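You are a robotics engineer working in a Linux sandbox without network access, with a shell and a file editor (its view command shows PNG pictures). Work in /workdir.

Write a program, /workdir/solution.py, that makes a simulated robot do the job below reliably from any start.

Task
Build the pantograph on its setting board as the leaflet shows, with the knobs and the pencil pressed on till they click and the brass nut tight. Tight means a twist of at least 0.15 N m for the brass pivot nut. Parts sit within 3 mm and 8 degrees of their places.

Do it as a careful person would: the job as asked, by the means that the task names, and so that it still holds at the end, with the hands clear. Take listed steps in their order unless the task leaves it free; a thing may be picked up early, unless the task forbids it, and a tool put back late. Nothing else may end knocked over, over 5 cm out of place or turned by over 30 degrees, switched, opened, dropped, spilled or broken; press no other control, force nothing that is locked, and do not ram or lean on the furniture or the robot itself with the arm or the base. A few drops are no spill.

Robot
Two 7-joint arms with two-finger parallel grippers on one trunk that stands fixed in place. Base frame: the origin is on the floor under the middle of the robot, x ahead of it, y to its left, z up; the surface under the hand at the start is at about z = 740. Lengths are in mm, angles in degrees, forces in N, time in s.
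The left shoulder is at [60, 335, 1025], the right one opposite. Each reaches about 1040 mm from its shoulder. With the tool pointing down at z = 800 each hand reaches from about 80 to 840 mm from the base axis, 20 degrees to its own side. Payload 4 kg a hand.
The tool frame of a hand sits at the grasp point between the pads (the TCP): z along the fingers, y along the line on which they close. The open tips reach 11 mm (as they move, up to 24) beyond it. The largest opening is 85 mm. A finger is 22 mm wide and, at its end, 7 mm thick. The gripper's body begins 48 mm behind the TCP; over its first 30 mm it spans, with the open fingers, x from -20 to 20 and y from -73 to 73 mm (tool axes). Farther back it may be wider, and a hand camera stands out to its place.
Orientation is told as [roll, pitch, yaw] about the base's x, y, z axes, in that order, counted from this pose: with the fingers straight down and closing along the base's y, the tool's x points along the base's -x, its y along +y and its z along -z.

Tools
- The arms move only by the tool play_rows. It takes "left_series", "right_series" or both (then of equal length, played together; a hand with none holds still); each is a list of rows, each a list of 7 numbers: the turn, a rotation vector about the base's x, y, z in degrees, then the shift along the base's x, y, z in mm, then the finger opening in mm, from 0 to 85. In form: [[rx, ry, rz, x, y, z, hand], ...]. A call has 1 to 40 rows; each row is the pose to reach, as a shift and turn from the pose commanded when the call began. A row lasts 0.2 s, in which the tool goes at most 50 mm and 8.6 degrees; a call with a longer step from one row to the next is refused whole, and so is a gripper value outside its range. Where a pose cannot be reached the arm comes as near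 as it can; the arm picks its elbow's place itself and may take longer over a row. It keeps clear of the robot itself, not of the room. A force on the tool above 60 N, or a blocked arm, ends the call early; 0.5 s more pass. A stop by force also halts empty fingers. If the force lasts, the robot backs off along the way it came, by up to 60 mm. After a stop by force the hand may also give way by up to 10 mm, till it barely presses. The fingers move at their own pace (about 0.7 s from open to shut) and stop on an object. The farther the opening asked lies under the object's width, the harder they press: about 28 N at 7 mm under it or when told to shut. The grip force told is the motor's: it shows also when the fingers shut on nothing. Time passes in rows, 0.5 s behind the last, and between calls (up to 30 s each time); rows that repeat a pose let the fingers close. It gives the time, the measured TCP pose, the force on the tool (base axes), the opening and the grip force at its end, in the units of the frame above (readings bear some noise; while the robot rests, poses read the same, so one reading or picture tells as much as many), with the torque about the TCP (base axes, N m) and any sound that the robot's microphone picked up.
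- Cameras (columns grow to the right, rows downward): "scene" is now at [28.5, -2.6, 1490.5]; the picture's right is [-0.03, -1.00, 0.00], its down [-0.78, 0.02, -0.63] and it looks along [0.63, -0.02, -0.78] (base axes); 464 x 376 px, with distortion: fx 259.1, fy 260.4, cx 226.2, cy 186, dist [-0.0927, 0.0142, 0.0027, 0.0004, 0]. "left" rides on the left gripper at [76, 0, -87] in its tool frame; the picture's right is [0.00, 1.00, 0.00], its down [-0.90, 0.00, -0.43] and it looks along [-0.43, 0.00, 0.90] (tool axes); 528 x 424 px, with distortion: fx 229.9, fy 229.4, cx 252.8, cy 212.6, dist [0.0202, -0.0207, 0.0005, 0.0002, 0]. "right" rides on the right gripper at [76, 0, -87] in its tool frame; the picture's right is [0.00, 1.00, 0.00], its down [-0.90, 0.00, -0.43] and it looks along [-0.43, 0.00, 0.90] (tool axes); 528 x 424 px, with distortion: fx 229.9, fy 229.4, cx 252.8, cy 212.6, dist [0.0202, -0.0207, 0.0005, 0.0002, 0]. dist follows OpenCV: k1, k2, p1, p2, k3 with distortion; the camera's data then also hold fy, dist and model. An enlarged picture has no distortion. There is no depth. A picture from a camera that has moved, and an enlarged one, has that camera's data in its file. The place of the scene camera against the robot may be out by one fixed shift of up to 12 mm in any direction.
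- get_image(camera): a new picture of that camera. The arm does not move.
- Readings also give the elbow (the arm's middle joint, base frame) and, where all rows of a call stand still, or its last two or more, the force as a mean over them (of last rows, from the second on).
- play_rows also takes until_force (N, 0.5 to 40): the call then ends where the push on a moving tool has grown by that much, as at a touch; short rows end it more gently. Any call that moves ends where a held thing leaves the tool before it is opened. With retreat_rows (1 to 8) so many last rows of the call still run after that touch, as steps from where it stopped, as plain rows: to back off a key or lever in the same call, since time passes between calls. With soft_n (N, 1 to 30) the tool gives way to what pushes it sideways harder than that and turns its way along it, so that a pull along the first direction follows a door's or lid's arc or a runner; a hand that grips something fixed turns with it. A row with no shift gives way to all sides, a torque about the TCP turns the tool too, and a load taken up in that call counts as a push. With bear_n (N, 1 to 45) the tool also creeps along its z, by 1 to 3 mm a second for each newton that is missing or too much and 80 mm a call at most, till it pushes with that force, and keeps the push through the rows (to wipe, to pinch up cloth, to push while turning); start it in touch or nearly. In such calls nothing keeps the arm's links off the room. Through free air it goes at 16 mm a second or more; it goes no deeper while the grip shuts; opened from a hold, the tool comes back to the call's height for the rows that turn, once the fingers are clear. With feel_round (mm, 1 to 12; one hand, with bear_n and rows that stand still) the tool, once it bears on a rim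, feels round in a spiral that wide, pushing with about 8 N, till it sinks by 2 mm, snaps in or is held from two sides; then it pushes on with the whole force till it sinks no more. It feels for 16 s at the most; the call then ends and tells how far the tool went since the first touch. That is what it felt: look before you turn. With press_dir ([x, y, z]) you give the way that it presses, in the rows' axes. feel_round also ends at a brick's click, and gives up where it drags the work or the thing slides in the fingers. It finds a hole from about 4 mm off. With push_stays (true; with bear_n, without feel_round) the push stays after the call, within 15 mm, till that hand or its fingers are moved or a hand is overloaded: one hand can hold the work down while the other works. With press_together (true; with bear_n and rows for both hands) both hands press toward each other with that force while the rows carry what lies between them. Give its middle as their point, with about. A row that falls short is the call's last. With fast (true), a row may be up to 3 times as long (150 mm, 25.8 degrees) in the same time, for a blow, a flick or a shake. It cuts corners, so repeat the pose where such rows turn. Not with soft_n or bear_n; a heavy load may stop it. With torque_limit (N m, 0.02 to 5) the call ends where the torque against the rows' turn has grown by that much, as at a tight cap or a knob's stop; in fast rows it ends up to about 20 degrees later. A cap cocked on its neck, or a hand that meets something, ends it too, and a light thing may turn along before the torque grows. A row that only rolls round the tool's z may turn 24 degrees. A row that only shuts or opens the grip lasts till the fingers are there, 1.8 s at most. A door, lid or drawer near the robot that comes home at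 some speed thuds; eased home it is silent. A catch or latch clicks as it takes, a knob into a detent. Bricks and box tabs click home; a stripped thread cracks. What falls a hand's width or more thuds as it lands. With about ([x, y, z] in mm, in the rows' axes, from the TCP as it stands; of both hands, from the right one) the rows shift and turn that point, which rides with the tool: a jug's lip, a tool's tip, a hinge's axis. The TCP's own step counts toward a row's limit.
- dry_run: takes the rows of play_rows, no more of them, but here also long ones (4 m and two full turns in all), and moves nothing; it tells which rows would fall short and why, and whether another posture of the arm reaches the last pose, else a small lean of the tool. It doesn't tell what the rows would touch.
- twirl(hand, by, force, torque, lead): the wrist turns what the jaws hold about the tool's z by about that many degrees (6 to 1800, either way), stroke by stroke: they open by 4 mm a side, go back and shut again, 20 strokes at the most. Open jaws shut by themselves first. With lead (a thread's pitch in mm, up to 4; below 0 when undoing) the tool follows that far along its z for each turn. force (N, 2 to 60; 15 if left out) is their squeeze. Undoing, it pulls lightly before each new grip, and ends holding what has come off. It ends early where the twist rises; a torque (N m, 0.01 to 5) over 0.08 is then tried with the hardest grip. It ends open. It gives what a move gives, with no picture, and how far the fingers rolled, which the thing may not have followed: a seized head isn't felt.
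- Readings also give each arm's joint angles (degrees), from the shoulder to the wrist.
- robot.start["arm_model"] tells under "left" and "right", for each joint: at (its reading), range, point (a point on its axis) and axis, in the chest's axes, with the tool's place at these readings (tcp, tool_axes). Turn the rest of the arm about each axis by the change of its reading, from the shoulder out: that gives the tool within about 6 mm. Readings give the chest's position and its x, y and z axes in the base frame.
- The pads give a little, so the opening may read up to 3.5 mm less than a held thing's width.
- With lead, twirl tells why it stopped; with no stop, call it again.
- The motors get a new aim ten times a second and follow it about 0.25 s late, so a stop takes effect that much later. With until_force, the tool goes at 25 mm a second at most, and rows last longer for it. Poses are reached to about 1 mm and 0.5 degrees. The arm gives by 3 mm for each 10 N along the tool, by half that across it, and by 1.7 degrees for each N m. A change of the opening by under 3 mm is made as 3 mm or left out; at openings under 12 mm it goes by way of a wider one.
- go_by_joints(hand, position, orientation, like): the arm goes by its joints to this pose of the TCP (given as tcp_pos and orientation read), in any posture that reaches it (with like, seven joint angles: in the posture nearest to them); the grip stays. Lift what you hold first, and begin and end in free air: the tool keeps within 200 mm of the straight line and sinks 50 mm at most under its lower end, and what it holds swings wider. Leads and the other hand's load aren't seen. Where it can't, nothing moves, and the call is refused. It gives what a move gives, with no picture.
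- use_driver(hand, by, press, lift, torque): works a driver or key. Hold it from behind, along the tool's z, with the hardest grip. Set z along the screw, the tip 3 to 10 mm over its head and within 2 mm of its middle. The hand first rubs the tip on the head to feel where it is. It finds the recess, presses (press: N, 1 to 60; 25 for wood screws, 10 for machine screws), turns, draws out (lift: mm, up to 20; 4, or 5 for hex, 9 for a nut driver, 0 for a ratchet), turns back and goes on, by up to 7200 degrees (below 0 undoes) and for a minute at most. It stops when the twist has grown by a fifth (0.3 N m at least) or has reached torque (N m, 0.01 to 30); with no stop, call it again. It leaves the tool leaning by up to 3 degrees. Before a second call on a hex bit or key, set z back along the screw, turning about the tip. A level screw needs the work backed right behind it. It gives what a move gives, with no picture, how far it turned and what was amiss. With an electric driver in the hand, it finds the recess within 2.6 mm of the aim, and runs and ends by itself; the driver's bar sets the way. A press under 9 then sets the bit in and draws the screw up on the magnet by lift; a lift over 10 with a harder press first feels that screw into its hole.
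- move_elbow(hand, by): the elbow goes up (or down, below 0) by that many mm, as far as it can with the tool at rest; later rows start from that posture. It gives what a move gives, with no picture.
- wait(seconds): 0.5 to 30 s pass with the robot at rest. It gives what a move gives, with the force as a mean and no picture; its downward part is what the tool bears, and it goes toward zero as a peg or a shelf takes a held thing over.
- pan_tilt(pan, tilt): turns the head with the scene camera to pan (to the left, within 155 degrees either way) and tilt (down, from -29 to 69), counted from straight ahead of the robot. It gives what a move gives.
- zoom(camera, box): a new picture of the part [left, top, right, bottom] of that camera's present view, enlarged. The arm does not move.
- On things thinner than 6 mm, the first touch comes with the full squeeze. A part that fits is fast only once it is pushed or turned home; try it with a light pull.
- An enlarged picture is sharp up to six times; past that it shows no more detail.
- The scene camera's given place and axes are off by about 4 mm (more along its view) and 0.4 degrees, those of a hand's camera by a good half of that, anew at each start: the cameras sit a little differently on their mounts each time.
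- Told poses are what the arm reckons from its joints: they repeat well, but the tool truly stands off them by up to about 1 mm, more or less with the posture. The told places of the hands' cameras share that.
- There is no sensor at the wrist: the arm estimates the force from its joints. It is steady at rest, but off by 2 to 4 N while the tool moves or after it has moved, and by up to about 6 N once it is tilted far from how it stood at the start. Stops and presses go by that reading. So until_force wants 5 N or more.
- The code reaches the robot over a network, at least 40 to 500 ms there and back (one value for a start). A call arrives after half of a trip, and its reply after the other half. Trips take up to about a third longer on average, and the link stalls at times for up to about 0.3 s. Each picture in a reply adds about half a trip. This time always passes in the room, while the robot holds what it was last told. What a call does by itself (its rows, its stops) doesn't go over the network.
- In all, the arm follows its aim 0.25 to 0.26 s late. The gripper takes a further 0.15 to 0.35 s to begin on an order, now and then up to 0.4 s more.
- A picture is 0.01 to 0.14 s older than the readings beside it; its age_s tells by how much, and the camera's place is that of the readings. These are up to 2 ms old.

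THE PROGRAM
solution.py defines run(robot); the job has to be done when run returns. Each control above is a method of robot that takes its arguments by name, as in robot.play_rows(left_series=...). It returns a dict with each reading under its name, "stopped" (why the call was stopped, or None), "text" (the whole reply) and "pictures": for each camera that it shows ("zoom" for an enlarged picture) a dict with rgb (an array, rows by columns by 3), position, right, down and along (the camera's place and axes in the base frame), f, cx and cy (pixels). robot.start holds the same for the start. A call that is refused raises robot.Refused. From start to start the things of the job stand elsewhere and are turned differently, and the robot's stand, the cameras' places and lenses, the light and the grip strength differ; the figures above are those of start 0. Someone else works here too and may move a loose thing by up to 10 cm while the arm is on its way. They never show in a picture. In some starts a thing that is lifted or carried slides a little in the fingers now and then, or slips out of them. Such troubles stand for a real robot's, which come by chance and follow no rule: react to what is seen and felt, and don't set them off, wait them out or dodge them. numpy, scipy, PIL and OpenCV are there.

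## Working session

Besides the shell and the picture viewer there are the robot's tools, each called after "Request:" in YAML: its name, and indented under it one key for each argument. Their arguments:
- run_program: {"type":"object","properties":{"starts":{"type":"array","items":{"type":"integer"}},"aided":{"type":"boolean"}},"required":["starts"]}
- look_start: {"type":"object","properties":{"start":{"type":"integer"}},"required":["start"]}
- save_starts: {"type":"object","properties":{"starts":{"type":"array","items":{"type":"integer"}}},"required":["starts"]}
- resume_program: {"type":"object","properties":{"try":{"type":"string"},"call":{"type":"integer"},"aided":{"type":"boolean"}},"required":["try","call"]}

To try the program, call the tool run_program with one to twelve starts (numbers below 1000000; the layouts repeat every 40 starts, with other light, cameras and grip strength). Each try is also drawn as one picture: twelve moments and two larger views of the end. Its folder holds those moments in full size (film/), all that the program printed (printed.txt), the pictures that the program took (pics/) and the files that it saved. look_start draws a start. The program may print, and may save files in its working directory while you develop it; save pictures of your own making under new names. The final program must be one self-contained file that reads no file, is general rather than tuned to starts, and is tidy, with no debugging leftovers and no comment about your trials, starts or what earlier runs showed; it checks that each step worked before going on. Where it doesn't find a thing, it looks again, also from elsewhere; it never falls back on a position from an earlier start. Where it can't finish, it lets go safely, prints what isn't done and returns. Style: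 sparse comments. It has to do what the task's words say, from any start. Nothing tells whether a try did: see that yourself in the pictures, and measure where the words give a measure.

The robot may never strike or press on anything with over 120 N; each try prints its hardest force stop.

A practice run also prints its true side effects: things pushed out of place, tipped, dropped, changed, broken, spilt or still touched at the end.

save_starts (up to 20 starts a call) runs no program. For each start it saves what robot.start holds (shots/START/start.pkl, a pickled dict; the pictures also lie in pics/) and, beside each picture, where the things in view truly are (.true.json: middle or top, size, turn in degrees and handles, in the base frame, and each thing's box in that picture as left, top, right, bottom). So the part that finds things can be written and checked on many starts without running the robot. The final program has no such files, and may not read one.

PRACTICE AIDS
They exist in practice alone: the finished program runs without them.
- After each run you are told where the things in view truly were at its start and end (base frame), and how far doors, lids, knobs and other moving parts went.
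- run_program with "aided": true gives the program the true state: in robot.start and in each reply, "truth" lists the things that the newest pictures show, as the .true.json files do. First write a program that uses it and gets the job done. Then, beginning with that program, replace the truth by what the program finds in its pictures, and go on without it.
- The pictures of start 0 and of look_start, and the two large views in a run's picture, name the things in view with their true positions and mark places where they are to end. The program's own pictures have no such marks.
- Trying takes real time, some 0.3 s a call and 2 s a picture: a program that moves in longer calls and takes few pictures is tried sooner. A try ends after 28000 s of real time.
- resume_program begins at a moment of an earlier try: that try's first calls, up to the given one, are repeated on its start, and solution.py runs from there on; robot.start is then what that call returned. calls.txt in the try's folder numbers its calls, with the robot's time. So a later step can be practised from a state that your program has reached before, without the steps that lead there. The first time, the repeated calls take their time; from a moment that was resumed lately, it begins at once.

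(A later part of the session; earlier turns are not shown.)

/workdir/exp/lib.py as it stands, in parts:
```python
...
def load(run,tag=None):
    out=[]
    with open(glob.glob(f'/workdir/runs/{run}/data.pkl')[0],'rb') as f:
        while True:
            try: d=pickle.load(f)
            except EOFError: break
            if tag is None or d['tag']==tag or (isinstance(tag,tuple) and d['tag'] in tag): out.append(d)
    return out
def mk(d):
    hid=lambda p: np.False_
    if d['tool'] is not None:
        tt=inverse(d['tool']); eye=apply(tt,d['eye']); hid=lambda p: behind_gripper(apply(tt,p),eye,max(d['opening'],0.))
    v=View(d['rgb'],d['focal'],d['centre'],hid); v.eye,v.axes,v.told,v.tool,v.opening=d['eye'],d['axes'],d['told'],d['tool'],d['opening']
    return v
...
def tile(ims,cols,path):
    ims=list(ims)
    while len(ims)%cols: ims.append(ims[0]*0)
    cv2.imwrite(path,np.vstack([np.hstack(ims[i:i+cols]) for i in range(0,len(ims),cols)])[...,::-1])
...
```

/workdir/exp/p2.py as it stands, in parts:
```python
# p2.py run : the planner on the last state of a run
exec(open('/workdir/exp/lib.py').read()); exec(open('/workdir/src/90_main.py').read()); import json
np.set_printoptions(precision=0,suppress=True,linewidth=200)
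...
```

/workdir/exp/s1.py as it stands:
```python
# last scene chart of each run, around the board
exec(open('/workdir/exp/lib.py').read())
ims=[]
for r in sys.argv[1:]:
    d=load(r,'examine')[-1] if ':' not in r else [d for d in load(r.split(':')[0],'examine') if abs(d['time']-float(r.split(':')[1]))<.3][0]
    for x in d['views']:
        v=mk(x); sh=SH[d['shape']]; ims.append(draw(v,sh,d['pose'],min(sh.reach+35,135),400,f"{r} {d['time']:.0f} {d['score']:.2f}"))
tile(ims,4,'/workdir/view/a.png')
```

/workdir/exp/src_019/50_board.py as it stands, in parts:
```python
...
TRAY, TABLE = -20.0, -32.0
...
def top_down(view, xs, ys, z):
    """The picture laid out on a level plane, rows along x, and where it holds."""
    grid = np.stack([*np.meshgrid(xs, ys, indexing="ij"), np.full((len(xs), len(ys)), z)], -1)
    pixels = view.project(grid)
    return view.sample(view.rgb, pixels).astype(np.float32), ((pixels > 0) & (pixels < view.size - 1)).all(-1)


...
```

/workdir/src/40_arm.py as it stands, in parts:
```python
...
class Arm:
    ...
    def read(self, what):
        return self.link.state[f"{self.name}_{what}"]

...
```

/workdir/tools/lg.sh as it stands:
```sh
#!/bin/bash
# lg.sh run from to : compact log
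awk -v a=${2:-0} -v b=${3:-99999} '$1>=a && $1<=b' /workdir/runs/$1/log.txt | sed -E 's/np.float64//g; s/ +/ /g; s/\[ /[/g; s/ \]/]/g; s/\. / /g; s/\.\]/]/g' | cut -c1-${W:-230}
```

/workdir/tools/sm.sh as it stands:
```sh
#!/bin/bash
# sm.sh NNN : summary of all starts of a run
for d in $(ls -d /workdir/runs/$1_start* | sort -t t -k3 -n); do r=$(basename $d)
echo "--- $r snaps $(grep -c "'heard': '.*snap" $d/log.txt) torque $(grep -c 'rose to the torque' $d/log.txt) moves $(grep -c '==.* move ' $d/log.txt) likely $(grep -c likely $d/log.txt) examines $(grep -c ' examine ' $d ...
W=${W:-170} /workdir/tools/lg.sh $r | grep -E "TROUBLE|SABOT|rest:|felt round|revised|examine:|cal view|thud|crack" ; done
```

Request:
run_program:
  starts: [18,19,20,22,0,1,2,3,4,5]
  aided: true

```text
start 18: the program ran to its end; ended at 959 s after 420 calls; force stops 0; side effects: none; picture: runs/020_start18/film.png
truly, at the start (base frame, mm): white glide middle [407.0, 30.0, 753.0], turned -152.0 degrees; white glide middle [519.0, 373.0, 764.0], turned -77.0 degrees; red tracer middle [420.0, 154.0, 776.0], turned 10.0 degrees; white glide middle [468.0, 231.0, 776.0], turned 113.0 degrees; plain long bar middle [570.0, 165.0, 764.0], turned -180.0 degrees; short bar middle [570.0, 230.0, 764.0], turned -180.0 degrees; pencil bar middle [570.0, -285.0, 770.0], turned -180.0 degrees; short bar middle [570.0, -350.0, 764.0], turned -180.0 degrees; pivot knob middle [468.0, -357.0, 759.0], turned -54.0 degrees; pivot knob middle [556.0, -439.0, 759.0], turned -7.0 degrees; pivot knob middle [587.0, -490.0, 749.0], turned -3.0 degrees; pivot knob middle [598.0, -449.0, 759.0], turned 12.0 degrees; brass pivot nut middle [467.0, -471.0, 759.0], turned 8.0 degrees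; collared pencil middle [695.0, -360.0, 801.0], turned -90.0 degrees; setting board middle [595.0, -60.0, 776.0], turned -90.0 degrees; pantograph parts board middle [570.0, -60.0, 774.0], turned -90.0 degrees
truly, at the end (base frame, mm): white glide middle [611.0, -129.0, 783.0], turned -153.0 degrees; white glide middle [696.0, -59.0, 783.0], turned -47.0 degrees; red tracer middle [526.0, -59.0, 783.0], turned -20.0 degrees; white glide middle [611.0, 11.0, 783.0], turned 81.0 degrees; plain long bar middle [611.0, 11.0, 788.0], turned 140.0 degrees; short bar middle [569.0, -94.0, 788.0], turned 140.0 degrees; pencil bar middle [611.0, -129.0, 802.0], turned -140.0 degrees; short bar middle [569.0, -24.0, 796.0], turned -141.0 degrees; pivot knob middle [696.0, -59.0, 807.0], turned -24.0 degrees; pivot knob middle [611.0, 11.0, 807.0], turned 53.0 degrees; pivot knob middle [526.0, -59.0, 807.0], turned 150.0 degrees; pivot knob middle [611.0, -129.0, 807.0], turned 43.0 degrees; brass pivot nut middle [526.0, 81.0, 799.0], turned 58.0 degrees; collared pencil middle [527.0, -199.0, 806.0], turned -60.0 degrees

start 19: the program ran to its end; ended at 1005 s after 535 calls; force stops 0; side effects: none; picture: runs/020_start19/film.png
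truly, at the start (base frame, mm): white glide middle [697.0, 369.0, 764.0], turned 90.0 degrees; white glide middle [784.0, 314.0, 751.0], turned -90.0 degrees; red tracer middle [517.0, 382.0, 751.0], turned -1.0 degrees; white glide middle [458.0, 255.0, 776.0], turned 77.0 degrees; plain long bar middle [570.0, 165.0, 764.0], turned -180.0 degrees; short bar middle [570.0, 230.0, 764.0], turned -180.0 degrees; pencil bar middle [570.0, -285.0, 770.0], turned -180.0 degrees; short bar middle [570.0, -350.0, 764.0], turned -180.0 degrees; pivot knob middle [405.0, -440.0, 749.0], turned 75.0 degrees; pivot knob middle [478.0, -327.0, 759.0], turned 170.0 degrees; pivot knob middle [468.0, -537.0, 749.0], turned -9.0 degrees; pivot knob middle [423.0, -246.0, 759.0], turned -143.0 degrees; brass pivot nut middle [404.0, -401.0, 749.0], turned 10.0 degrees; collared pencil middle [695.0, -360.0, 801.0], turned -90.0 degrees; setting board middle [595.0, -60.0, 776.0], turned -90.0 degrees; pantograph parts board middle [570.0, -60.0, 774.0], turned -90.0 degrees
truly, at the end (base frame, mm): white glide middle [611.0, -129.0, 783.0], turned -88.0 degrees; red tracer middle [526.0, -60.0, 783.0], turned -58.0 degrees; white glide middle [610.0, 10.0, 783.0], turned 47.0 degrees; plain long bar middle [611.0, 11.0, 788.0], turned 141.0 degrees; short bar middle [568.0, -24.0, 796.0], turned -140.0 degrees; pencil bar middle [611.0, -129.0, 802.0], turned -140.0 degrees; short bar middle [568.0, -95.0, 788.0], turned 141.0 degrees; pivot knob middle [551.0, -177.0, 809.0], turned -51.0 degrees; pivot knob middle [696.0, -59.0, 807.0], turned -152.0 degrees; pivot knob middle [610.0, 10.0, 807.0], turned -111.0 degrees; brass pivot nut middle [472.0, -391.0, 759.0],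 turned 3.0 degrees; collared pencil middle [695.0, -360.0, 801.0], turned -90.0 degrees
Stopped: there is no room for the hand.
Not done: the knob on the tracer pin; the brass nut; the pencil.

start 20: the program ran to its end; ended at 1010 s after 419 calls; force stops 0; side effects: none; picture: runs/020_start20/film.png
truly, at the start (base frame, mm): white glide middle [456.0, 399.0, 776.0], turned 31.0 degrees; white glide middle [420.0, 258.0, 776.0], turned -90.0 degrees; red tracer middle [426.0, 137.0, 776.0], turned 163.0 degrees; white glide middle [439.0, 345.0, 776.0], turned 122.0 degrees; plain long bar middle [570.0, 215.0, 764.0], turned -180.0 degrees; short bar middle [570.0, 280.0, 764.0], turned -180.0 degrees; pencil bar middle [570.0, -235.0, 770.0], turned -180.0 degrees; short bar middle [570.0, -300.0, 764.0], turned -180.0 degrees; pivot knob middle [673.0, -374.0, 759.0], turned -102.0 degrees; pivot knob middle [450.0, -291.0, 759.0], turned 162.0 degrees; pivot knob middle [665.0, -440.0, 747.0], turned -21.0 degrees; pivot knob middle [402.0, -432.0, 747.0], turned -26.0 degrees; brass pivot nut middle [450.0, -368.0, 759.0], turned 83.0 degrees; collared pencil middle [695.0, -310.0, 801.0], turned -90.0 degrees; setting board middle [595.0, -10.0, 776.0], turned -90.0 degrees; pantograph parts board middle [570.0, -10.0, 774.0], turned -90.0 degrees
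truly, at the end (base frame, mm): white glide middle [696.0, -10.0, 783.0], turned 59.0 degrees; white glide middle [611.0, -80.0, 783.0], turned 148.0 degrees; red tracer middle [525.0, -10.0, 783.0], turned 150.0 degrees; white glide middle [611.0, 60.0, 783.0], turned 108.0 degrees; plain long bar middle [610.0, 61.0, 788.0], turned 140.0 degrees; short bar middle [568.0, 26.0, 796.0], turned 39.0 degrees; pencil bar middle [611.0, -79.0, 802.0], turned -140.0 degrees; short bar middle [568.0, -44.0, 788.0], turned 141.0 degrees; pivot knob middle [611.0, 60.0, 807.0], turned -30.0 degrees; pivot knob middle [696.0, -10.0, 807.0], turned 102.0 degrees; pivot knob middle [525.0, -10.0, 807.0], turned 116.0 degrees; brass pivot nut middle [526.0, 130.0, 799.0], turned 144.0 degrees; collared pencil middle [526.0, -149.0, 806.0], turned -73.0 degrees

start 22: the program ran to its end; ended at 1721 s after 765 calls; force stops 0; side effects: none; picture: runs/020_start22/film.png
truly, at the start (base frame, mm): white glide middle [696.0, 467.0, 751.0], turned 178.0 degrees; white glide middle [670.0, 404.0, 776.0], turned 94.0 degrees; red tracer middle [481.0, 303.0, 763.0], turned -174.0 degrees; white glide middle [406.0, 379.0, 764.0], turned -164.0 degrees; plain long bar middle [570.0, 215.0, 764.0], turned -180.0 degrees; short bar middle [570.0, 280.0, 764.0], turned -180.0 degrees; pencil bar middle [570.0, -235.0, 770.0], turned -180.0 degrees; short bar middle [570.0, -300.0, 764.0], turned -180.0 degrees; pivot knob middle [663.0, -419.0, 759.0], turned -156.0 degrees; pivot knob middle [480.0, -444.0, 749.0], turned 6.0 degrees; pivot knob middle [433.0, -335.0, 759.0], turned -138.0 degrees; pivot knob middle [738.0, -419.0, 747.0], turned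 -95.0 degrees; brass pivot nut middle [401.0, -237.0, 753.0], turned -86.0 degrees; collared pencil middle [695.0, -310.0, 801.0], turned -90.0 degrees; setting board middle [595.0, -10.0, 776.0], turned -90.0 degrees; pantograph parts board middle [570.0, -10.0, 774.0], turned -90.0 degrees
truly, at the end (base frame, mm): white glide middle [611.0, -79.0, 783.0], turned -78.0 degrees; red tracer middle [525.0, -10.0, 783.0], turned -26.0 degrees; white glide middle [610.0, 61.0, 783.0], turned 105.0 degrees; plain long bar middle [611.0, 61.0, 788.0], turned 141.0 degrees; short bar middle [568.0, -44.0, 788.0], turned 141.0 degrees; pencil bar middle [611.0, -78.0, 802.0], turned -141.0 degrees; short bar middle [568.0, 26.0, 796.0], turned -141.0 degrees; pivot knob middle [610.0, 61.0, 807.0], turned -111.0 degrees; pivot knob middle [525.0, -10.0, 807.0], turned -140.0 degrees; pivot knob middle [611.0, -79.0, 807.0], turned -126.0 degrees; pivot knob middle [696.0, -9.0, 807.0], turned -66.0 degrees; brass pivot nut middle [525.0, 130.0, 799.0], turned -53.0 degrees; collared pencil middle [525.0, -148.0, 806.0], turned -29.0 degrees

start 0: the program ran to its end; ended at 1026 s after 547 calls; force stops 0; side effects: none; picture: runs/020_start0/film.png
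truly, at the start (base frame, mm): white glide middle [704.0, 358.0, 776.0], turned -150.0 degrees; white glide middle [773.0, 310.0, 776.0], turned -28.0 degrees; red tracer middle [532.0, 371.0, 764.0], turned 73.0 degrees; white glide middle [488.0, 371.0, 764.0], turned -18.0 degrees; plain long bar middle [620.0, 165.0, 764.0], turned -180.0 degrees; short bar middle [620.0, 230.0, 764.0], turned -180.0 degrees; pencil bar middle [620.0, -285.0, 770.0], turned -180.0 degrees; short bar middle [620.0, -350.0, 764.0], turned -180.0 degrees; pivot knob middle [453.0, -373.0, 747.0], turned 131.0 degrees; pivot knob middle [538.0, -459.0, 759.0], turned -115.0 degrees; pivot knob middle [521.0, -354.0, 759.0], turned 135.0 degrees; brass pivot nut middle [495.0, -169.0, 759.0], turned 80.0 degrees; collared pencil middle [745.0, -360.0, 801.0], turned -90.0 degrees; pantograph parts board middle [620.0, -60.0, 774.0], turned -90.0 degrees; setting board middle [645.0, -60.0, 776.0], turned -90.0 degrees
truly, at the end (base frame, mm): white glide middle [661.0, -130.0, 783.0], turned 165.0 degrees; white glide middle [745.0, -60.0, 783.0], turned -28.0 degrees; red tracer middle [576.0, -60.0, 783.0], turned 29.0 degrees; white glide middle [661.0, 10.0, 783.0], turned -47.0 degrees; plain long bar middle [661.0, 10.0, 788.0], turned 140.0 degrees; short bar middle [618.0, -25.0, 796.0], turned 39.0 degrees; pencil bar middle [661.0, -130.0, 802.0], turned -141.0 degrees; short bar middle [618.0, -95.0, 788.0], turned 140.0 degrees; pivot knob middle [661.0, 10.0, 807.0], turned -79.0 degrees; brass pivot nut middle [495.0, -169.0, 759.0], turned 80.0 degrees; collared pencil middle [745.0, -360.0, 801.0], turned -90.0 degrees
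Stopped: the knob has moved.
Not done: the knob on the tracer pin; the brass nut; the pencil.

start 1: the program ran to its end; ended at 1042 s after 464 calls; force stops 0; side effects: none; picture: runs/020_start1/film.png
truly, at the start (base frame, mm): white glide middle [832.0, 422.0, 751.0], turned -89.0 degrees; white glide middle [488.0, 155.0, 776.0], turned -86.0 degrees; red tracer middle [520.0, 320.0, 776.0], turned 180.0 degrees; white glide middle [710.0, 415.0, 781.0], turned -90.0 degrees; plain long bar middle [620.0, 265.0, 764.0], turned -180.0 degrees; short bar middle [620.0, 330.0, 764.0], turned -180.0 degrees; pencil bar middle [620.0, -185.0, 770.0], turned -180.0 degrees; short bar middle [620.0, -250.0, 764.0], turned -180.0 degrees; pivot knob middle [507.0, -300.0, 759.0], turned 38.0 degrees; pivot knob middle [726.0, -376.0, 759.0], turned -43.0 degrees; pivot knob middle [647.0, -373.0, 759.0], turned 120.0 degrees; pivot knob middle [765.0, -364.0, 759.0], turned -152.0 degrees; brass pivot nut middle [785.0, -316.0, 750.0], turned 117.0 degrees; collared pencil middle [745.0, -260.0, 801.0], turned -90.0 degrees; pantograph parts board middle [620.0, 40.0, 774.0], turned -90.0 degrees; setting board middle [645.0, 40.0, 776.0], turned -90.0 degrees
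truly, at the end (base frame, mm): white glide middle [660.0, -29.0, 783.0], turned -139.0 degrees; white glide middle [660.0, 111.0, 783.0], turned -85.0 degrees; red tracer middle [575.0, 41.0, 783.0], turned 149.0 degrees; white glide middle [745.0, 42.0, 783.0], turned -123.0 degrees; plain long bar middle [659.0, 111.0, 788.0], turned 141.0 degrees; short bar middle [618.0, 6.0, 788.0], turned 141.0 degrees; pencil bar middle [660.0, -28.0, 802.0], turned -140.0 degrees; short bar middle [617.0, 77.0, 796.0], turned -140.0 degrees; pivot knob middle [575.0, 41.0, 807.0], turned 69.0 degrees; pivot knob middle [745.0, 42.0, 807.0], turned -59.0 degrees; pivot knob middle [660.0, -29.0, 807.0], turned 140.0 degrees; pivot knob middle [660.0, 111.0, 807.0], turned -107.0 degrees; brass pivot nut middle [574.0, 181.0, 799.0], turned 142.0 degrees; collared pencil middle [575.0, -99.0, 806.0], turned -91.0 degrees

start 2: the program ran to its end; ended at 780 s after 453 calls; force stops 0; side effects: none; picture: runs/020_start2/film.png
truly, at the start (base frame, mm): white glide middle [783.0, 421.0, 764.0], turned -96.0 degrees; white glide middle [673.0, 466.0, 751.0], turned 175.0 degrees; red tracer middle [486.0, 120.0, 776.0], turned -150.0 degrees; white glide middle [738.0, 402.0, 776.0], turned -9.0 degrees; plain long bar middle [620.0, 215.0, 764.0], turned -180.0 degrees; short bar middle [620.0, 280.0, 764.0], turned -180.0 degrees; pencil bar middle [620.0, -235.0, 770.0], turned -180.0 degrees; short bar middle [620.0, -300.0, 764.0], turned -180.0 degrees; pivot knob middle [476.0, -111.0, 759.0], turned 17.0 degrees; pivot knob middle [490.0, -289.0, 759.0], turned -39.0 degrees; pivot knob middle [737.0, -366.0, 759.0], turned -136.0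 degrees; pivot knob middle [584.0, -476.0, 747.0], turned -75.0 degrees; brass pivot nut middle [475.0, -445.0, 753.0], turned -10.0 degrees; collared pencil middle [745.0, -310.0, 801.0], turned -90.0 degrees; setting board middle [645.0, -10.0, 776.0], turned -90.0 degrees; pantograph parts board middle [620.0, -10.0, 774.0], turned -90.0 degrees
truly, at the end (base frame, mm): white glide middle [661.0, -79.0, 783.0], turned -166.0 degrees; red tracer middle [576.0, -9.0, 783.0], turned -166.0 degrees; plain long bar middle [661.0, 61.0, 788.0], turned 141.0 degrees; short bar middle [618.0, 25.0, 796.0], turned -141.0 degrees; pencil bar middle [661.0, -79.0, 802.0], turned -140.0 degrees; short bar middle [618.0, -44.0, 788.0], turned 140.0 degrees; pivot knob middle [661.0, -79.0, 807.0], turned 42.0 degrees; pivot knob middle [660.0, 61.0, 807.0], turned -70.0 degrees; pivot knob middle [745.0, -9.0, 807.0], turned -152.0 degrees; pivot knob middle [567.0, -294.0, 761.0], turned -168.0 degrees; brass pivot nut middle [475.0, -445.0, 753.0], turned -10.0 degrees; collared pencil middle [745.0, -310.0, 801.0], turned -90.0 degrees
Stopped: there is no room for the hand.
Not done: the knob on the tracer pin; the brass nut; the pencil.

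start 3: the program ran to its end; ended at 1303 s after 684 calls; force stops 0; side effects: none; picture: runs/020_start3/film.png
truly, at the start (base frame, mm): white glide middle [457.0, 498.0, 776.0], turned -72.0 degrees; white glide middle [460.0, 396.0, 776.0], turned -32.0 degrees; red tracer middle [421.0, 230.0, 776.0], turned -128.0 degrees; white glide middle [581.0, 547.0, 751.0], turned 1.0 degrees; plain long bar middle [570.0, 315.0, 764.0], turned -180.0 degrees; short bar middle [570.0, 380.0, 764.0], turned -180.0 degrees; pencil bar middle [570.0, -135.0, 770.0], turned -180.0 degrees; short bar middle [570.0, -200.0, 764.0], turned -180.0 degrees; pivot knob middle [403.0, -241.0, 747.0], turned -73.0 degrees; pivot knob middle [697.0, -296.0, 759.0], turned -23.0 degrees; pivot knob middle [587.0, -315.0, 759.0], turned -43.0 degrees; pivot knob middle [653.0, -369.0, 747.0], turned -30.0 degrees; brass pivot nut middle [419.0, 4.0, 759.0], turned 96.0 degrees; collared pencil middle [695.0, -210.0, 801.0], turned -90.0 degrees; setting board middle [595.0, 90.0, 776.0], turned -90.0 degrees; pantograph parts board middle [570.0, 90.0, 774.0], turned -90.0 degrees
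truly, at the end (base frame, mm): white glide middle [610.0, 161.0, 783.0], turned -145.0 degrees; white glide middle [695.0, 91.0, 783.0], turned -79.0 degrees; red tracer middle [526.0, 91.0, 783.0], turned -123.0 degrees; white glide middle [611.0, 21.0, 783.0], turned -75.0 degrees; plain long bar middle [610.0, 161.0, 788.0], turned 141.0 degrees; short bar middle [568.0, 56.0, 788.0], turned 140.0 degrees; pencil bar middle [611.0, 21.0, 802.0], turned -141.0 degrees; short bar middle [568.0, 126.0, 796.0], turned -141.0 degrees; pivot knob middle [610.0, 161.0, 807.0], turned -63.0 degrees; pivot knob middle [611.0, 21.0, 807.0], turned -60.0 degrees; pivot knob middle [695.0, 91.0, 807.0], turned 32.0 degrees; pivot knob middle [526.0, 91.0, 807.0], turned -26.0 degrees; brass pivot nut middle [525.0, 231.0, 799.0], turned 102.0 degrees; collared pencil middle [526.0, -49.0, 807.0], turned -82.0 degrees
Stopped: no pencil was found.
Not done: the pencil.

start 4: the program ran to its end; ended at 912 s after 411 calls; force stops 0; side effects: none; picture: runs/020_start4/film.png
truly, at the start (base frame, mm): white glide middle [591.0, 416.0, 751.0], turned 177.0 degrees; white glide middle [783.0, 330.0, 751.0], turned -72.0 degrees; red tracer middle [468.0, 256.0, 776.0], turned -3.0 degrees; white glide middle [549.0, 387.0, 751.0], turned 174.0 degrees; plain long bar middle [570.0, 165.0, 764.0], turned -180.0 degrees; short bar middle [570.0, 230.0, 764.0], turned -180.0 degrees; pencil bar middle [570.0, -285.0, 770.0], turned -180.0 degrees; short bar middle [570.0, -350.0, 764.0], turned -180.0 degrees; pivot knob middle [695.0, -490.0, 747.0], turned -153.0 degrees; pivot knob middle [404.0, -328.0, 747.0], turned 53.0 degrees; pivot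 knob middle [470.0, -403.0, 759.0], turned -114.0 degrees; pivot knob middle [737.0, -470.0, 747.0], turned -20.0 degrees; brass pivot nut middle [580.0, -494.0, 747.0], turned -108.0 degrees; collared pencil middle [695.0, -360.0, 801.0], turned -90.0 degrees; setting board middle [595.0, -60.0, 776.0], turned -90.0 degrees; pantograph parts board middle [570.0, -60.0, 774.0], turned -90.0 degrees
truly, at the end (base frame, mm): white glide middle [696.0, -60.0, 783.0], turned 56.0 degrees; white glide middle [611.0, -129.0, 783.0], turned -60.0 degrees; red tracer middle [526.0, -60.0, 783.0], turned -33.0 degrees; white glide middle [611.0, 11.0, 783.0], turned -168.0 degrees; plain long bar middle [611.0, 11.0, 788.0], turned 140.0 degrees; short bar middle [568.0, -94.0, 788.0], turned 140.0 degrees; pencil bar middle [611.0, -129.0, 802.0], turned -141.0 degrees; short bar middle [569.0, -24.0, 796.0], turned -141.0 degrees; pivot knob middle [526.0, -60.0, 807.0], turned -17.0 degrees; pivot knob middle [611.0, -129.0, 807.0], turned 112.0 degrees; pivot knob middle [696.0, -60.0, 807.0], turned -83.0 degrees; pivot knob middle [611.0, 11.0, 807.0], turned -27.0 degrees; brass pivot nut middle [526.0, 80.0, 799.0], turned 0.0 degrees; collared pencil middle [526.0, -199.0, 806.0], turned -60.0 degrees

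start 5: the program ran to its end; ended at 976 s after 503 calls; force stops 0; side effects: none; picture: runs/020_start5/film.png
truly, at the start (base frame, mm): white glide middle [446.0, 325.0, 776.0], turned 111.0 degrees; white glide middle [469.0, 215.0, 776.0], turned -4.0 degrees; red tracer middle [705.0, 372.0, 764.0], turned -61.0 degrees; white glide middle [420.0, 371.0, 764.0], turned 131.0 degrees; plain long bar middle [570.0, 165.0, 764.0], turned -180.0 degrees; short bar middle [570.0, 230.0, 764.0], turned -180.0 degrees; pencil bar middle [570.0, -285.0, 770.0], turned -180.0 degrees; short bar middle [570.0, -350.0, 764.0], turned -180.0 degrees; pivot knob middle [402.0, -395.0, 747.0], turned 63.0 degrees; pivot knob middle [465.0, -318.0, 759.0], turned 177.0 degrees; pivot knob middle [442.0, -355.0, 759.0], turned 91.0 degrees; pivot knob middle [700.0, -415.0, 759.0], turned -151.0 degrees; brass pivot nut middle [419.0, -452.0, 759.0], turned -175.0 degrees; collared pencil middle [695.0, -360.0, 801.0], turned -90.0 degrees; setting board middle [595.0, -60.0, 776.0], turned -90.0 degrees; pantograph parts board middle [570.0, -60.0, 774.0], turned -90.0 degrees
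truly, at the end (base frame, mm): white glide middle [610.0, 11.0, 783.0], turned 81.0 degrees; white glide middle [696.0, -59.0, 783.0], turned 50.0 degrees; red tracer middle [526.0, -60.0, 783.0], turned -93.0 degrees; white glide middle [611.0, -130.0, 783.0], turned -76.0 degrees; plain long bar middle [611.0, 11.0, 788.0], turned 140.0 degrees; short bar middle [568.0, -24.0, 796.0], turned -140.0 degrees; pencil bar middle [611.0, -129.0, 802.0], turned -140.0 degrees; short bar middle [569.0, -94.0, 788.0], turned 141.0 degrees; pivot knob middle [526.0, -60.0, 807.0], turned 108.0 degrees; pivot knob middle [695.0, -59.0, 807.0], turned -168.0 degrees; pivot knob middle [611.0, -130.0, 807.0], turned 121.0 degrees; pivot knob middle [610.0, 11.0, 807.0], turned -170.0 degrees; brass pivot nut middle [525.0, 80.0, 799.0], turned -132.0 degrees; collared pencil middle [527.0, -200.0, 806.0], turned -60.0 degrees
```

```bash
cd /workdir; W=150 tools/sm.sh 020 | grep -v "TROUBLE sabotage" | sed -E "s/ > play_rows stopped in row [0-9]+ \((left|right) hand\):/ >/" | cut -c1-130; grep -h -A3 "== drag" runs/020_*/log.txt | cut -c1-170 | head -70
```

```text
--- 020_start0 snaps 3 torque 0 moves 7 likely 34 examines 43 Stopped: the knob has moved. Not done: the knob on the tracer pin; t
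 415.3 #223 SABOTAGE the knob on the apex pin [129.85 -263.5 88.29]
 416.8 #224 > play_rows {'heard': 'thud'}
 516.9 #283 SABOTAGE the knob on the left pin [-84.91 -189.67 88.29]
 609.3 #341 TROUBLE the fingers did not get the knob
 680.6 #376 TROUBLE the fingers did not get the knob
 750.7 #411 TROUBLE the fingers did not get the knob
 821.5 #446 TROUBLE the fingers did not get the knob
 891.6 #481 TROUBLE the fingers did not get the knob
 958.5 #514 TROUBLE the knob has moved
1022.9 #546 TROUBLE the knob has moved
--- 020_start1 snaps 5 torque 2 moves 4 likely 13 examines 22 
 214.5 #100 SABOTAGE the white glide in the apex hole [85.39 57.73 103.57]
 316.6 #161 SABOTAGE the white glide in the right hole [-17.1 13.2 108.47]
 626.5 #337 SABOTAGE the knob on the right pin [12.51 -148.68 80.14]
 763.8 #417 felt round [-2.31 0.61 5.63] [-1.4 -0 1.8] [-0.56 -1.96 -0.18]
--- 020_start2 snaps 3 torque 0 moves 4 likely 13 examines 29 Stopped: there is no room for the hand. Not done: the knob on the tr
 192.7 #103 SABOTAGE the white glide in the apex hole [91.23 4.21 106.81]
 272.6 #157 SABOTAGE the white glide in the right hole [-22.55 56.74 108.61]
 454.2 #246 SABOTAGE the upper short bar [-27.04 85.24 79.01]
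 557.0 #314 SABOTAGE the knob on the left pin [-127.79 -62.63 78.01]
 727.0 #427 TROUBLE the right arm was stopped: stopped in row 10 (right hand): the held thing left the tool; the commanded pose is
 731.0 #431 TROUBLE there is no room for the hand
 739.5 #435 TROUBLE there is no room for the hand
 747.0 #439 TROUBLE there is no room for the hand
 754.8 #443 TROUBLE there is no room for the hand
 762.5 #447 TROUBLE there is no room for the hand
 769.9 #451 TROUBLE there is no room for the hand
--- 020_start3 snaps 4 torque 2 moves 3 likely 26 examines 36 Stopped: no pencil was found. Not done: the pencil. 
 264.5 #157 SABOTAGE the plain long bar [-15.77 110.63 89.28]
 304.8 #187 SABOTAGE the lower short bar [-27.64 -34.87 78.88]
 350.1 #218 SABOTAGE the pencil bar [-26.03 -135.76 88.61]
 425.1 #270 SABOTAGE the knob on the left pin [-160 -259.5 86.78]
 492.5 #310 SABOTAGE the knob on the right pin [66.3 -254.05 123.71]
 493.7 #311 > play_rows {'heard': 'thud'}
 540.0 #345 TROUBLE the knob has moved
 883.0 #449 SABOTAGE the pencil [-70.43 -139.81 139.71]
 965.7 #496 TROUBLE no pencil was found
1033.5 #533 TROUBLE no pencil was found
1102.2 #571 TROUBLE no pencil was found
1168.4 #608 TROUBLE no pencil was found
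1233.9 #645 TROUBLE no pencil was found
1300.0 #683 TROUBLE no pencil was found
--- 020_start4 snaps 5 torque 2 moves 1 likely 13 examines 21 
 346.5 #179 SABOTAGE the plain long bar [-9.87 90.69 88.41]
 396.0 #210 SABOTAGE the upper short bar [-27.32 -18.62 79.25]
 438.4 #240 SABOTAGE the pencil bar [-7.22 -87.62 75.75]
 496.8 #277 SABOTAGE the knob on the left pin [89.47 -195.93 135.55]
 498.8 #278 > play_rows {'heard': 'thud'}
--- 020_start5 snaps 5 torque 2 moves 1 likely 18 examines 27 
 208.2 #111 SABOTAGE the white glide in the apex hole [-112.38 262.98 108.7]
 269.7 #155 SABOTAGE the white glide in the right hole [-138.91 343 104.7]
 317.3 #187 SABOTAGE the red tracer in the tracer hole [-6.58 152.48 88.4]
 424.6 #250 SABOTAGE the lower short bar [-26.53 99.6 78.7]
 479.8 #289 SABOTAGE the upper short bar [-27.1 66.32 87.07]
 538.5 #328 SABOTAGE the pencil bar [-14.99 -110.91 88.97]
--- 020_start18 snaps 5 torque 2 moves 2 likely 14 examines 20 
 404.5 #207 SABOTAGE the upper short bar [-27.62 7.1 78.99]
 531.5 #291 TROUBLE the knob has moved
--- 020_start19 snaps 3 torque 0 moves 7 likely 15 examines 37 Stopped: there is no room for the hand. Not done: the knob on the t
 34.2 #13 cal view: the right arm does not reach there
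 388.1 #196 SABOTAGE the plain long bar [-42.09 179.95 89.05]
 486.9 #250 TROUBLE the left arm was stopped: stopped in row 9 (left hand): the held thing left the tool; the commanded pose is no
 578.4 #296 SABOTAGE the upper short bar [-28.08 35.58 80.05]
 633.9 #327 SABOTAGE the knob on the apex pin [-34.01 -164.58 78.68]
 938.5 #503 SABOTAGE the knob on the tracer pin [-56.54 -129.6 88.18]
 952.6 #513 TROUBLE there is no room for the hand
 960.9 #517 TROUBLE there is no room for the hand
 969.3 #521 TROUBLE there is no room for the hand
 977.6 #525 TROUBLE there is no room for the hand
 986.0 #529 TROUBLE there is no room for the hand
 994.4 #533 TROUBLE there is no room for the hand
--- 020_start20 snaps 5 torque 2 moves 0 likely 13 examines 19 
 256.6 #118 SABOTAGE the white glide in the left hole [-127.95 307.48 90.71]
 398.0 #195 SABOTAGE the lower short bar [-26.54 74.44 78.41]
 457.0 #218 felt round [-1.45 -0.11 -3.53] [-0.3 -4.7 8] [0.38 -0.01 0.37]
 588.3 #289 SABOTAGE the knob on the left pin [46.11 -147.15 122.18]
 589.7 #290 > play_rows {'heard': 'thud'}
--- 020_start22 snaps 5 torque 2 moves 9 likely 23 examines 44 
 224.3 #102 SABOTAGE the white glide in the apex hole [80.81 167.62 107.5]
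 330.1 #163 SABOTAGE the white glide in the right hole [50.58 309.91 102.1]
 331.4 #164 > play_rows {'heard': 'thud'}
 447.6 #220 SABOTAGE the red tracer in the tracer hole [-79.95 -9.52 110]
 521.2 #258 SABOTAGE the plain long bar [-46 201.49 90.2]
 596.4 #297 TROUBLE the short bar has moved
1136.3 #499 SABOTAGE the pencil [5.38 -211.44 144.95]
1361.5 #596 felt round [-0.45 2.13 49.42] [0.8 2.3 7.4] [-0.38 -0.22 0.66]
1476.4 #648 felt round [0.94 -1.63 49.88] [-1.4 2 6.5] [-0.27 -0.22 -0.54]
1594.6 #701 felt round [1.58 0.48 49.81] [-2.8 1 11] [-0.15 -0.29 -1.27]
 420.0 #215 == drag plain long bar left [ -7.85 194.63 -12.14] 23.68 tool [ -7.85 199.63  19.91] [  0.   0. 150.] by [-90.    -0.92   0.  ]
 430.4 #219   touched [ 0.21 -0.11 -4.36] [-0.9  1.1  1.2]
 441.3 #221   dragged [-89.08  -1.5   -7.96] [ 0.8 -0.2  7.2]
 448.9 #227   sockets [0.09 0.09]
--
 533.7 #277 == drag short bar right [-26.26 187.11 -16.32] 0.0 tool [-25.06 191.59  13.21] [   0.   10. -105.] by [ 0.34 24.    0.  ]
 544.5 #281   > play_rows stopped in row 5 (right hand): touch 
 544.5 #281   touched [-0.56  0.24  1.46] [-2.7 -0.7  1.1]
 551.0 #283   dragged [ 2.72 22.64  1.36] [-1.2 -4.9  6.8]
--
 837.2 #451 == drag knob right [-190.53 -380.43  -22.87] 90.09 tool [-189.57 -380.69   10.41] [  0.   0. 165.] by [-17.05 -16.89   0.  ]
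 850.5 #455   > play_rows stopped in row 5 (right hand): touch 
 850.5 #455   touched [ 0.04 -0.62  0.36] [ 0.7 -1.  -0.3]
 856.9 #457   dragged [-15.24 -18.53  -3.14] [ 1.5 -1.6  4.1]
--
 283.7 #167 == drag white glide right [14.91 69.95 12.24] 0.0 tool [14.59 69.76 61.87] [   0.   10. -150.] by [-20.78 -12.     0.  ]
 327.8 #172   touched [ 0.12  0.23 -1.84] [ 2.1  -1.41  1.4 ]
 333.8 #174   dragged [-21.42 -12.31 -14.64] [ 1.4  0.3 -1.7]
 338.6 #179 examine white glide [-6.51 57.64 12.24] -> [14.42 69.66 11.74] tilt 0.0 score 0.0
--
 461.5 #222 == drag short bar right [-24.63  68.34   7.05] 4.58 tool [-24.63  68.34  36.08] [   0.    0. -135.] by [-21.74 -10.17   0.  ]
 474.9 #226   touched [-0.27 -0.25 -4.69] [0.4 0.2 0.1]
 481.4 #228   dragged [-18.46  -8.87  -4.59] [5.9  1.81 6.  ]
 487.9 #233 examine short bar [-43.09  59.47   7.05] -> [-42.73  58.2    3.81] tilt 4.0 score 0.67
--
 535.4 #268 == drag plain long bar left [-19.04 196.34 -10.98] 2.19 tool [-19.04 201.34  17.69] [  0.   0. 150.] by [-89.95   3.1    0.  ]
 547.9 #272   > play_rows stopped in row 5 (left hand): touch 
 547.9 #272   touched [-0.46  0.45 -0.38] [0.4 1.2 0. ]
 558.8 #274   dragged [-85.76   2.73   2.62] [5.4 0.8 6.5]
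```

```bash
cd /workdir; W=200 tools/lg.sh 020_start0 515 690 | grep -v "play_rows stopped" | cut -c1-190; grep -l "drag white glide" runs/020_*/log.txt
```

```text
 516.9 #283 SABOTAGE the knob on the left pin [-84.91 -189.67 88.29]
 521.1 #286 FAILED sabotage
 522.5 #287 recover [-85.11 -190.07 88.29] 0.0
 525.3 #289 TROUBLE sabotage
 529.4 #293 examine knob [-85.42 -190.07 -10] -> [-84.83 -190.31 -13.44] tilt 0.0 score 0.76
 529.4 #293 == the knob on the left pin mount right price 9.99 part [-192.32 -313.65 -25.27] 0.0 pick [0 -15 180] place [-0 -15 -30] to [14.85 70 35] 0.0 w 18.0 [31 31] [-1.8 0 23.19]
 533.4 #295 glance [-0.24 -0.2 0] [0 0 0] score 0.74
 537.8 #298 closed 18.0 28.4 [-0.32 -0.16 0.26] [-0.2 0.6 0.4]
 544.0 #300 in hand [-0.26 1.06 -0.23] -0.02 score 0.73 0.73 width 18.0
 544.0 #300 mark [0.58 0.27 0] 0.66
 548.5 #303 felt [0.3 0.49 1.63] [-0.6 0 6.5] [0.19 -0.25 0.14]
 552.1 #307 glance [-0.89 0.13 0.71] [0.97 0.97 -0.01] score 0.73
 563.4 #312 > play_rows {'heard': 'snap'}
 563.4 #312 pressed 15 [0 10 -135] [1.62 1.08 0.56] [-2.6 -2.3 14.3]
 564.7 #313 == the knob on the right pin mount right price 10.85 part [-84.83 -190.31 -13.44] 0.0 pick [0 0 -75] place [0 0 -150] to [14.85 -70 35] 0.0 w 18.0 [31 31] [1.04 -3.86 21.9]
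 568.2 #315 glance [0.73 0.25 0] [0 0 0] score 0.52
 572.8 #318 closed 18.0 27.9 [-0.34 0.05 0.42] [-0.6 -0.4 0.6]
 577.0 #320 in hand [0.3 0.16 -0.42] 0.21 score 0.7 0.7 width 18.0
 577.0 #320 mark [0.11 -0.66 0] 0.71
 581.5 #323 felt [0.53 0.2 1.46] [-1.1 -0.4 5.8] [-0.03 -0.15 0.07]
 585.2 #327 glance [0.19 0.08 1.12] [-0.2 -0.75 0.01] score 0.8
 593.7 #332 pressed 15 [0 0 -150] [0.72 0.47 1.05] [-4.2 -1.1 14.4]
 596.0 #333 > play_rows {'heard': 'snap'}
 596.0 #333 pressed 20 [0 0 -150] [0.72 0.57 0.05] [-5.5 -2.5 20.6]
 597.4 #334 == knob move right price 21.52 part [59.34 -216.13 -11.91] 95.74 pick [-5.74 0 -90.88] place [0 0 -150] to [-120 -290 -11.07] 90.0 w 14.0 [27 27] [-24.51 0 -0]
 601.8 #336 glance [0.03 0.95 0] [0 -0 -0.27] score 0.53
 606.5 #339 closed 0.0 22.7 [0.15 -0.13 -0.09] [-0.1 -0.7 0.4]
 606.5 #339 FAILED the fingers did not get the knob
 609.3 #341 TROUBLE the fingers did not get the knob
 614.8 #345 examine knob [59.37 -215.18 -11.91] -> [59.49 -215.78 -12.97] tilt 97.13 score 0.42
 614.8 #345 wider knob [59.37 -215.18 -11.91] -> [59.49 -215.77 -12.96] tilt 97.12 score 0.42
 622.7 #349 likely knob 0.34 [132 -250] 0
 630.2 #353 examine knob [148.25 -256.67 -15.5] -> [165.7 -265.02 -23.8] tilt 180.0 score 0.0
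 630.2 #353 wider knob [148.25 -256.67 -15.5] -> [165.7 -265.04 -23.77] tilt 180.0 score 0.0
 639.7 #357 likely knob 0.35 [132 -250] 0
 647.2 #361 examine knob [148.25 -256.67 -15.5] -> [165.9 -265.18 -23.76] tilt 180.0 score 0.0
 647.2 #361 wider knob [148.25 -256.67 -15.5] -> [165.9 -265.18 -23.76] tilt 180.0 score 0.0
 657.5 #365 likely knob 0.31 [58 -188] 0
 663.7 #369 examine knob [58.31 -190.9 -12.5] -> [58.93 -206.66 -10.12] tilt 102.51 score 0.3
 663.7 #369 wider knob [58.31 -190.9 -12.5] -> [59.29 -215.96 -11.88] tilt 96.96 score 0.44
 663.7 #369 == knob move right price 22.77 part [59.29 -215.96 -11.88] 96.96 pick [-6.96 0 -90.49] place [0 -15 -150] to [-120 -290 -11.07] 90.0 w 14.0 [27 27] [-24.51 -0 -0]
 673.3 #371 glance [0.23 0.55 0] [0 -0 -1.42] score 0.4
 677.7 #374 closed 0.0 20.2 [0.09 0.35 0.04] [0.5 -1.5 1]
 677.7 #374 FAILED the fingers did not get the knob
 680.6 #376 TROUBLE the fingers did not get the knob
 686.1 #380 examine knob [59.52 -215.41 -11.88] -> [59.57 -215.91 -12.6] tilt 96.9 score 0.43
 686.1 #380 wider knob [59.52 -215.41 -11.88] -> [59.58 -215.9 -12.62] tilt 97.17 score 0.43
runs/020_start2/log.txt
```

```bash
cd /workdir; W=200 tools/lg.sh 020_start0 415 500 | grep -v "play_rows stopped" | cut -c1-150 | head -24; W=200 tools/lg.sh 020_start2 270 370 | grep -v "play_rows stopped" | cut -c1-170 | head -30; python3 exp/s1.py 020_start0:614.8 020_start0:647.2 020_start2 020_start19
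```

```text
 415.3 #223 SABOTAGE the knob on the apex pin [129.85 -263.5 88.29]
 416.8 #224 > play_rows {'heard': 'thud'}
 419.7 #226 FAILED sabotage
 421.0 #227 recover [129.85 -263.7 88.29] 0.0
 423.9 #229 TROUBLE sabotage
 428.5 #233 examine knob [128.04 -264.02 -10] -> [137.28 -262.02 -7.38] tilt 90.68 score 0.31
 428.5 #233 wider knob [128.04 -264.02 -10] -> [121.5 -298.27 -13.04] tilt 108.09 score 0.4
 436.1 #237 likely knob 0.34 [132 -250] 0
 443.0 #241 examine knob [148.25 -256.67 -15.5] -> [165.7 -265.12 -23.64] tilt 180.0 score 0.0
 443.0 #241 wider knob [148.25 -256.67 -15.5] -> [165.7 -265.11 -23.64] tilt 180.0 score 0.0
 451.3 #245 likely knob 0.35 [132 -250] 0
 458.2 #249 examine knob [148.25 -256.67 -15.5] -> [165.67 -265.21 -23.98] tilt 180.0 score 0.0
 458.2 #249 wider knob [148.25 -256.67 -15.5] -> [165.67 -265.27 -23.82] tilt 180.0 score 0.0
 467.6 #253 likely knob 0.3 [56 -188] 0
 473.4 #257 examine knob [56.27 -190.91 -12.5] -> [58.82 -206.4 -10.58] tilt 102.33 score 0.27
 473.4 #257 wider knob [56.27 -190.91 -12.5] -> [59.34 -216.13 -11.91] tilt 95.74 score 0.46
 473.4 #257 == the knob on the apex pin mount right price 9.62 part [-107.37 -399.98 -13.41] 0.0 pick [0 15 -135] place [0 15 -150] to [99.7 0 35] 0.0
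 479.8 #259 glance [0.44 -0.01 0] [0 0 0] score 0.71
 484.2 #262 closed 18.0 28.0 [-0.07 0.46 -0.1] [-0 -1 0.9]
 487.9 #264 in hand [-0.05 0.49 -0.38] 0.17 score 0.72 0.72 width 18.0
 487.9 #264 mark [-0.23 -0.48 0] 0.72
 492.5 #267 felt [0.59 -0.19 1.85] [-1.9 -0.1 4.2] [0.22 -0.19 -0.11]
 496.4 #271 glance [-0.05 -0.57 -0.09] [0.26 -0.44 -0.01] score 0.86
 272.6 #157 SABOTAGE the white glide in the right hole [-22.55 56.74 108.61]
 276.0 #160 FAILED sabotage
 277.2 #161 recover [-22.65 56.84 108.51] 0.0
 279.6 #163 TROUBLE sabotage
 283.7 #167 examine white glide [-18.53 41.97 10] -> [-26.51 67.67 11.83] tilt 92.61 score 0.27
 283.7 #167 wider white glide [-18.53 41.97 10] -> [14.91 69.95 12.24] tilt 0.0 score 0.69
 283.7 #167 drags [(6, [-21.0, -12.0]), (6, [-12.0, 21.0]), (6, [-42.0, -24.0]), (6, [-21.0, 12.0]), (6, [-12.0, 0.0])]
 283.7 #167 == drag white glide right [14.91 69.95 12.24] 0.0 tool [14.59 69.76 61.87] [0 10 -150] by [-20.78 -12 0]
 327.8 #172 touched [0.12 0.23 -1.84] [2.1 -1.41 1.4]
 333.8 #174 dragged [-21.42 -12.31 -14.64] [1.4 0.3 -1.7]
 338.6 #179 examine white glide [-6.51 57.64 12.24] -> [14.42 69.66 11.74] tilt 0.0 score 0.0
 338.6 #179 wider white glide [-6.51 57.64 12.24] -> [-29.89 79.57 11.6] tilt 89.86 score 0.61
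 338.6 #179 == the white glide in the right hole mount left price 10.33 part [-29.89 79.57 11.6] 89.86 pick [0 44.86 105.66] place [-0 -45 30] to [14.85 -70 11.1] 0.0 w 6
 352.5 #182 glance [-0.17 0.82 0] [0 -0 0.14] score 0.72
 357.6 #185 closed 5.9 37.7 [0.03 -0.02 0.36] [1.6 0.3 -2.7]
 362.8 #187 in hand [-0.74 -0.46 0.33] 0.31 score 0.53 0.51 width 5.9
 362.8 #187 mark [0.98 0.26 0] 0.94
 367.1 #190 felt [-0.14 -0.62 0.59] [-2.5 -0.6 5.7] [-0.03 -0.23 0.04]
```

View /workdir/view/a.png

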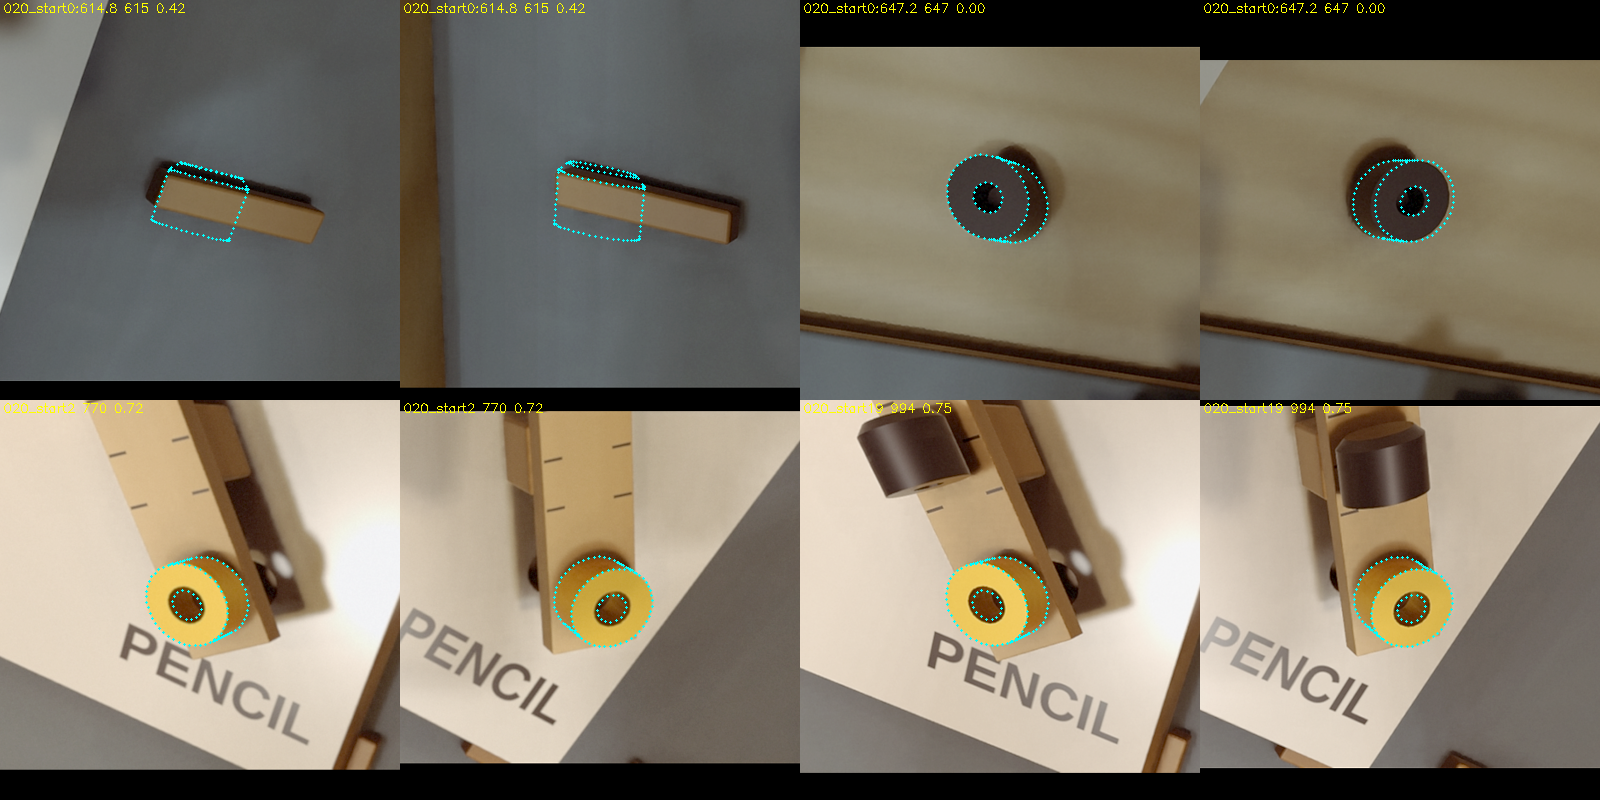

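```bash
cd /workdir; cat > exp/l0.py <<'EOF'
exec(open('/workdir/exp/lib.py').read())
ims=[]
for r in sys.argv[1:]:
    d=load(r,'scene')[0]; V=[mk(v) for v in d['views']]
    xs,ys=np.arange(420,60,-1.5),np.arange(400,-400,-1.5); out=np.zeros((len(xs),len(ys),3),np.uint8)
    for v in V:
        im,ok=top_down(v,xs,ys,TABLE); out[ok]=im[ok]
    for x in (134,180): cv2.line(out,(0,int((420-x)/1.5)),(533,int((420-x)/1.5)),(0,255,0),1)
    for y in (-260,0,260): cv2.line(out,(int((400-y)/1.5),0),(int((400-y)/1.5),240),(0,255,0),1)
    cv2.putText(out,r,(3,12),0,0.45,(255,0,0),1); ims.append(out)
tile(ims,3,'view/a.png')
EOF
python3 exp/l0.py 020_start{0,1,2,3,4,5,18,19,20,22} 018_start{9,10,11,12,13}
```

```text
(no output)
```

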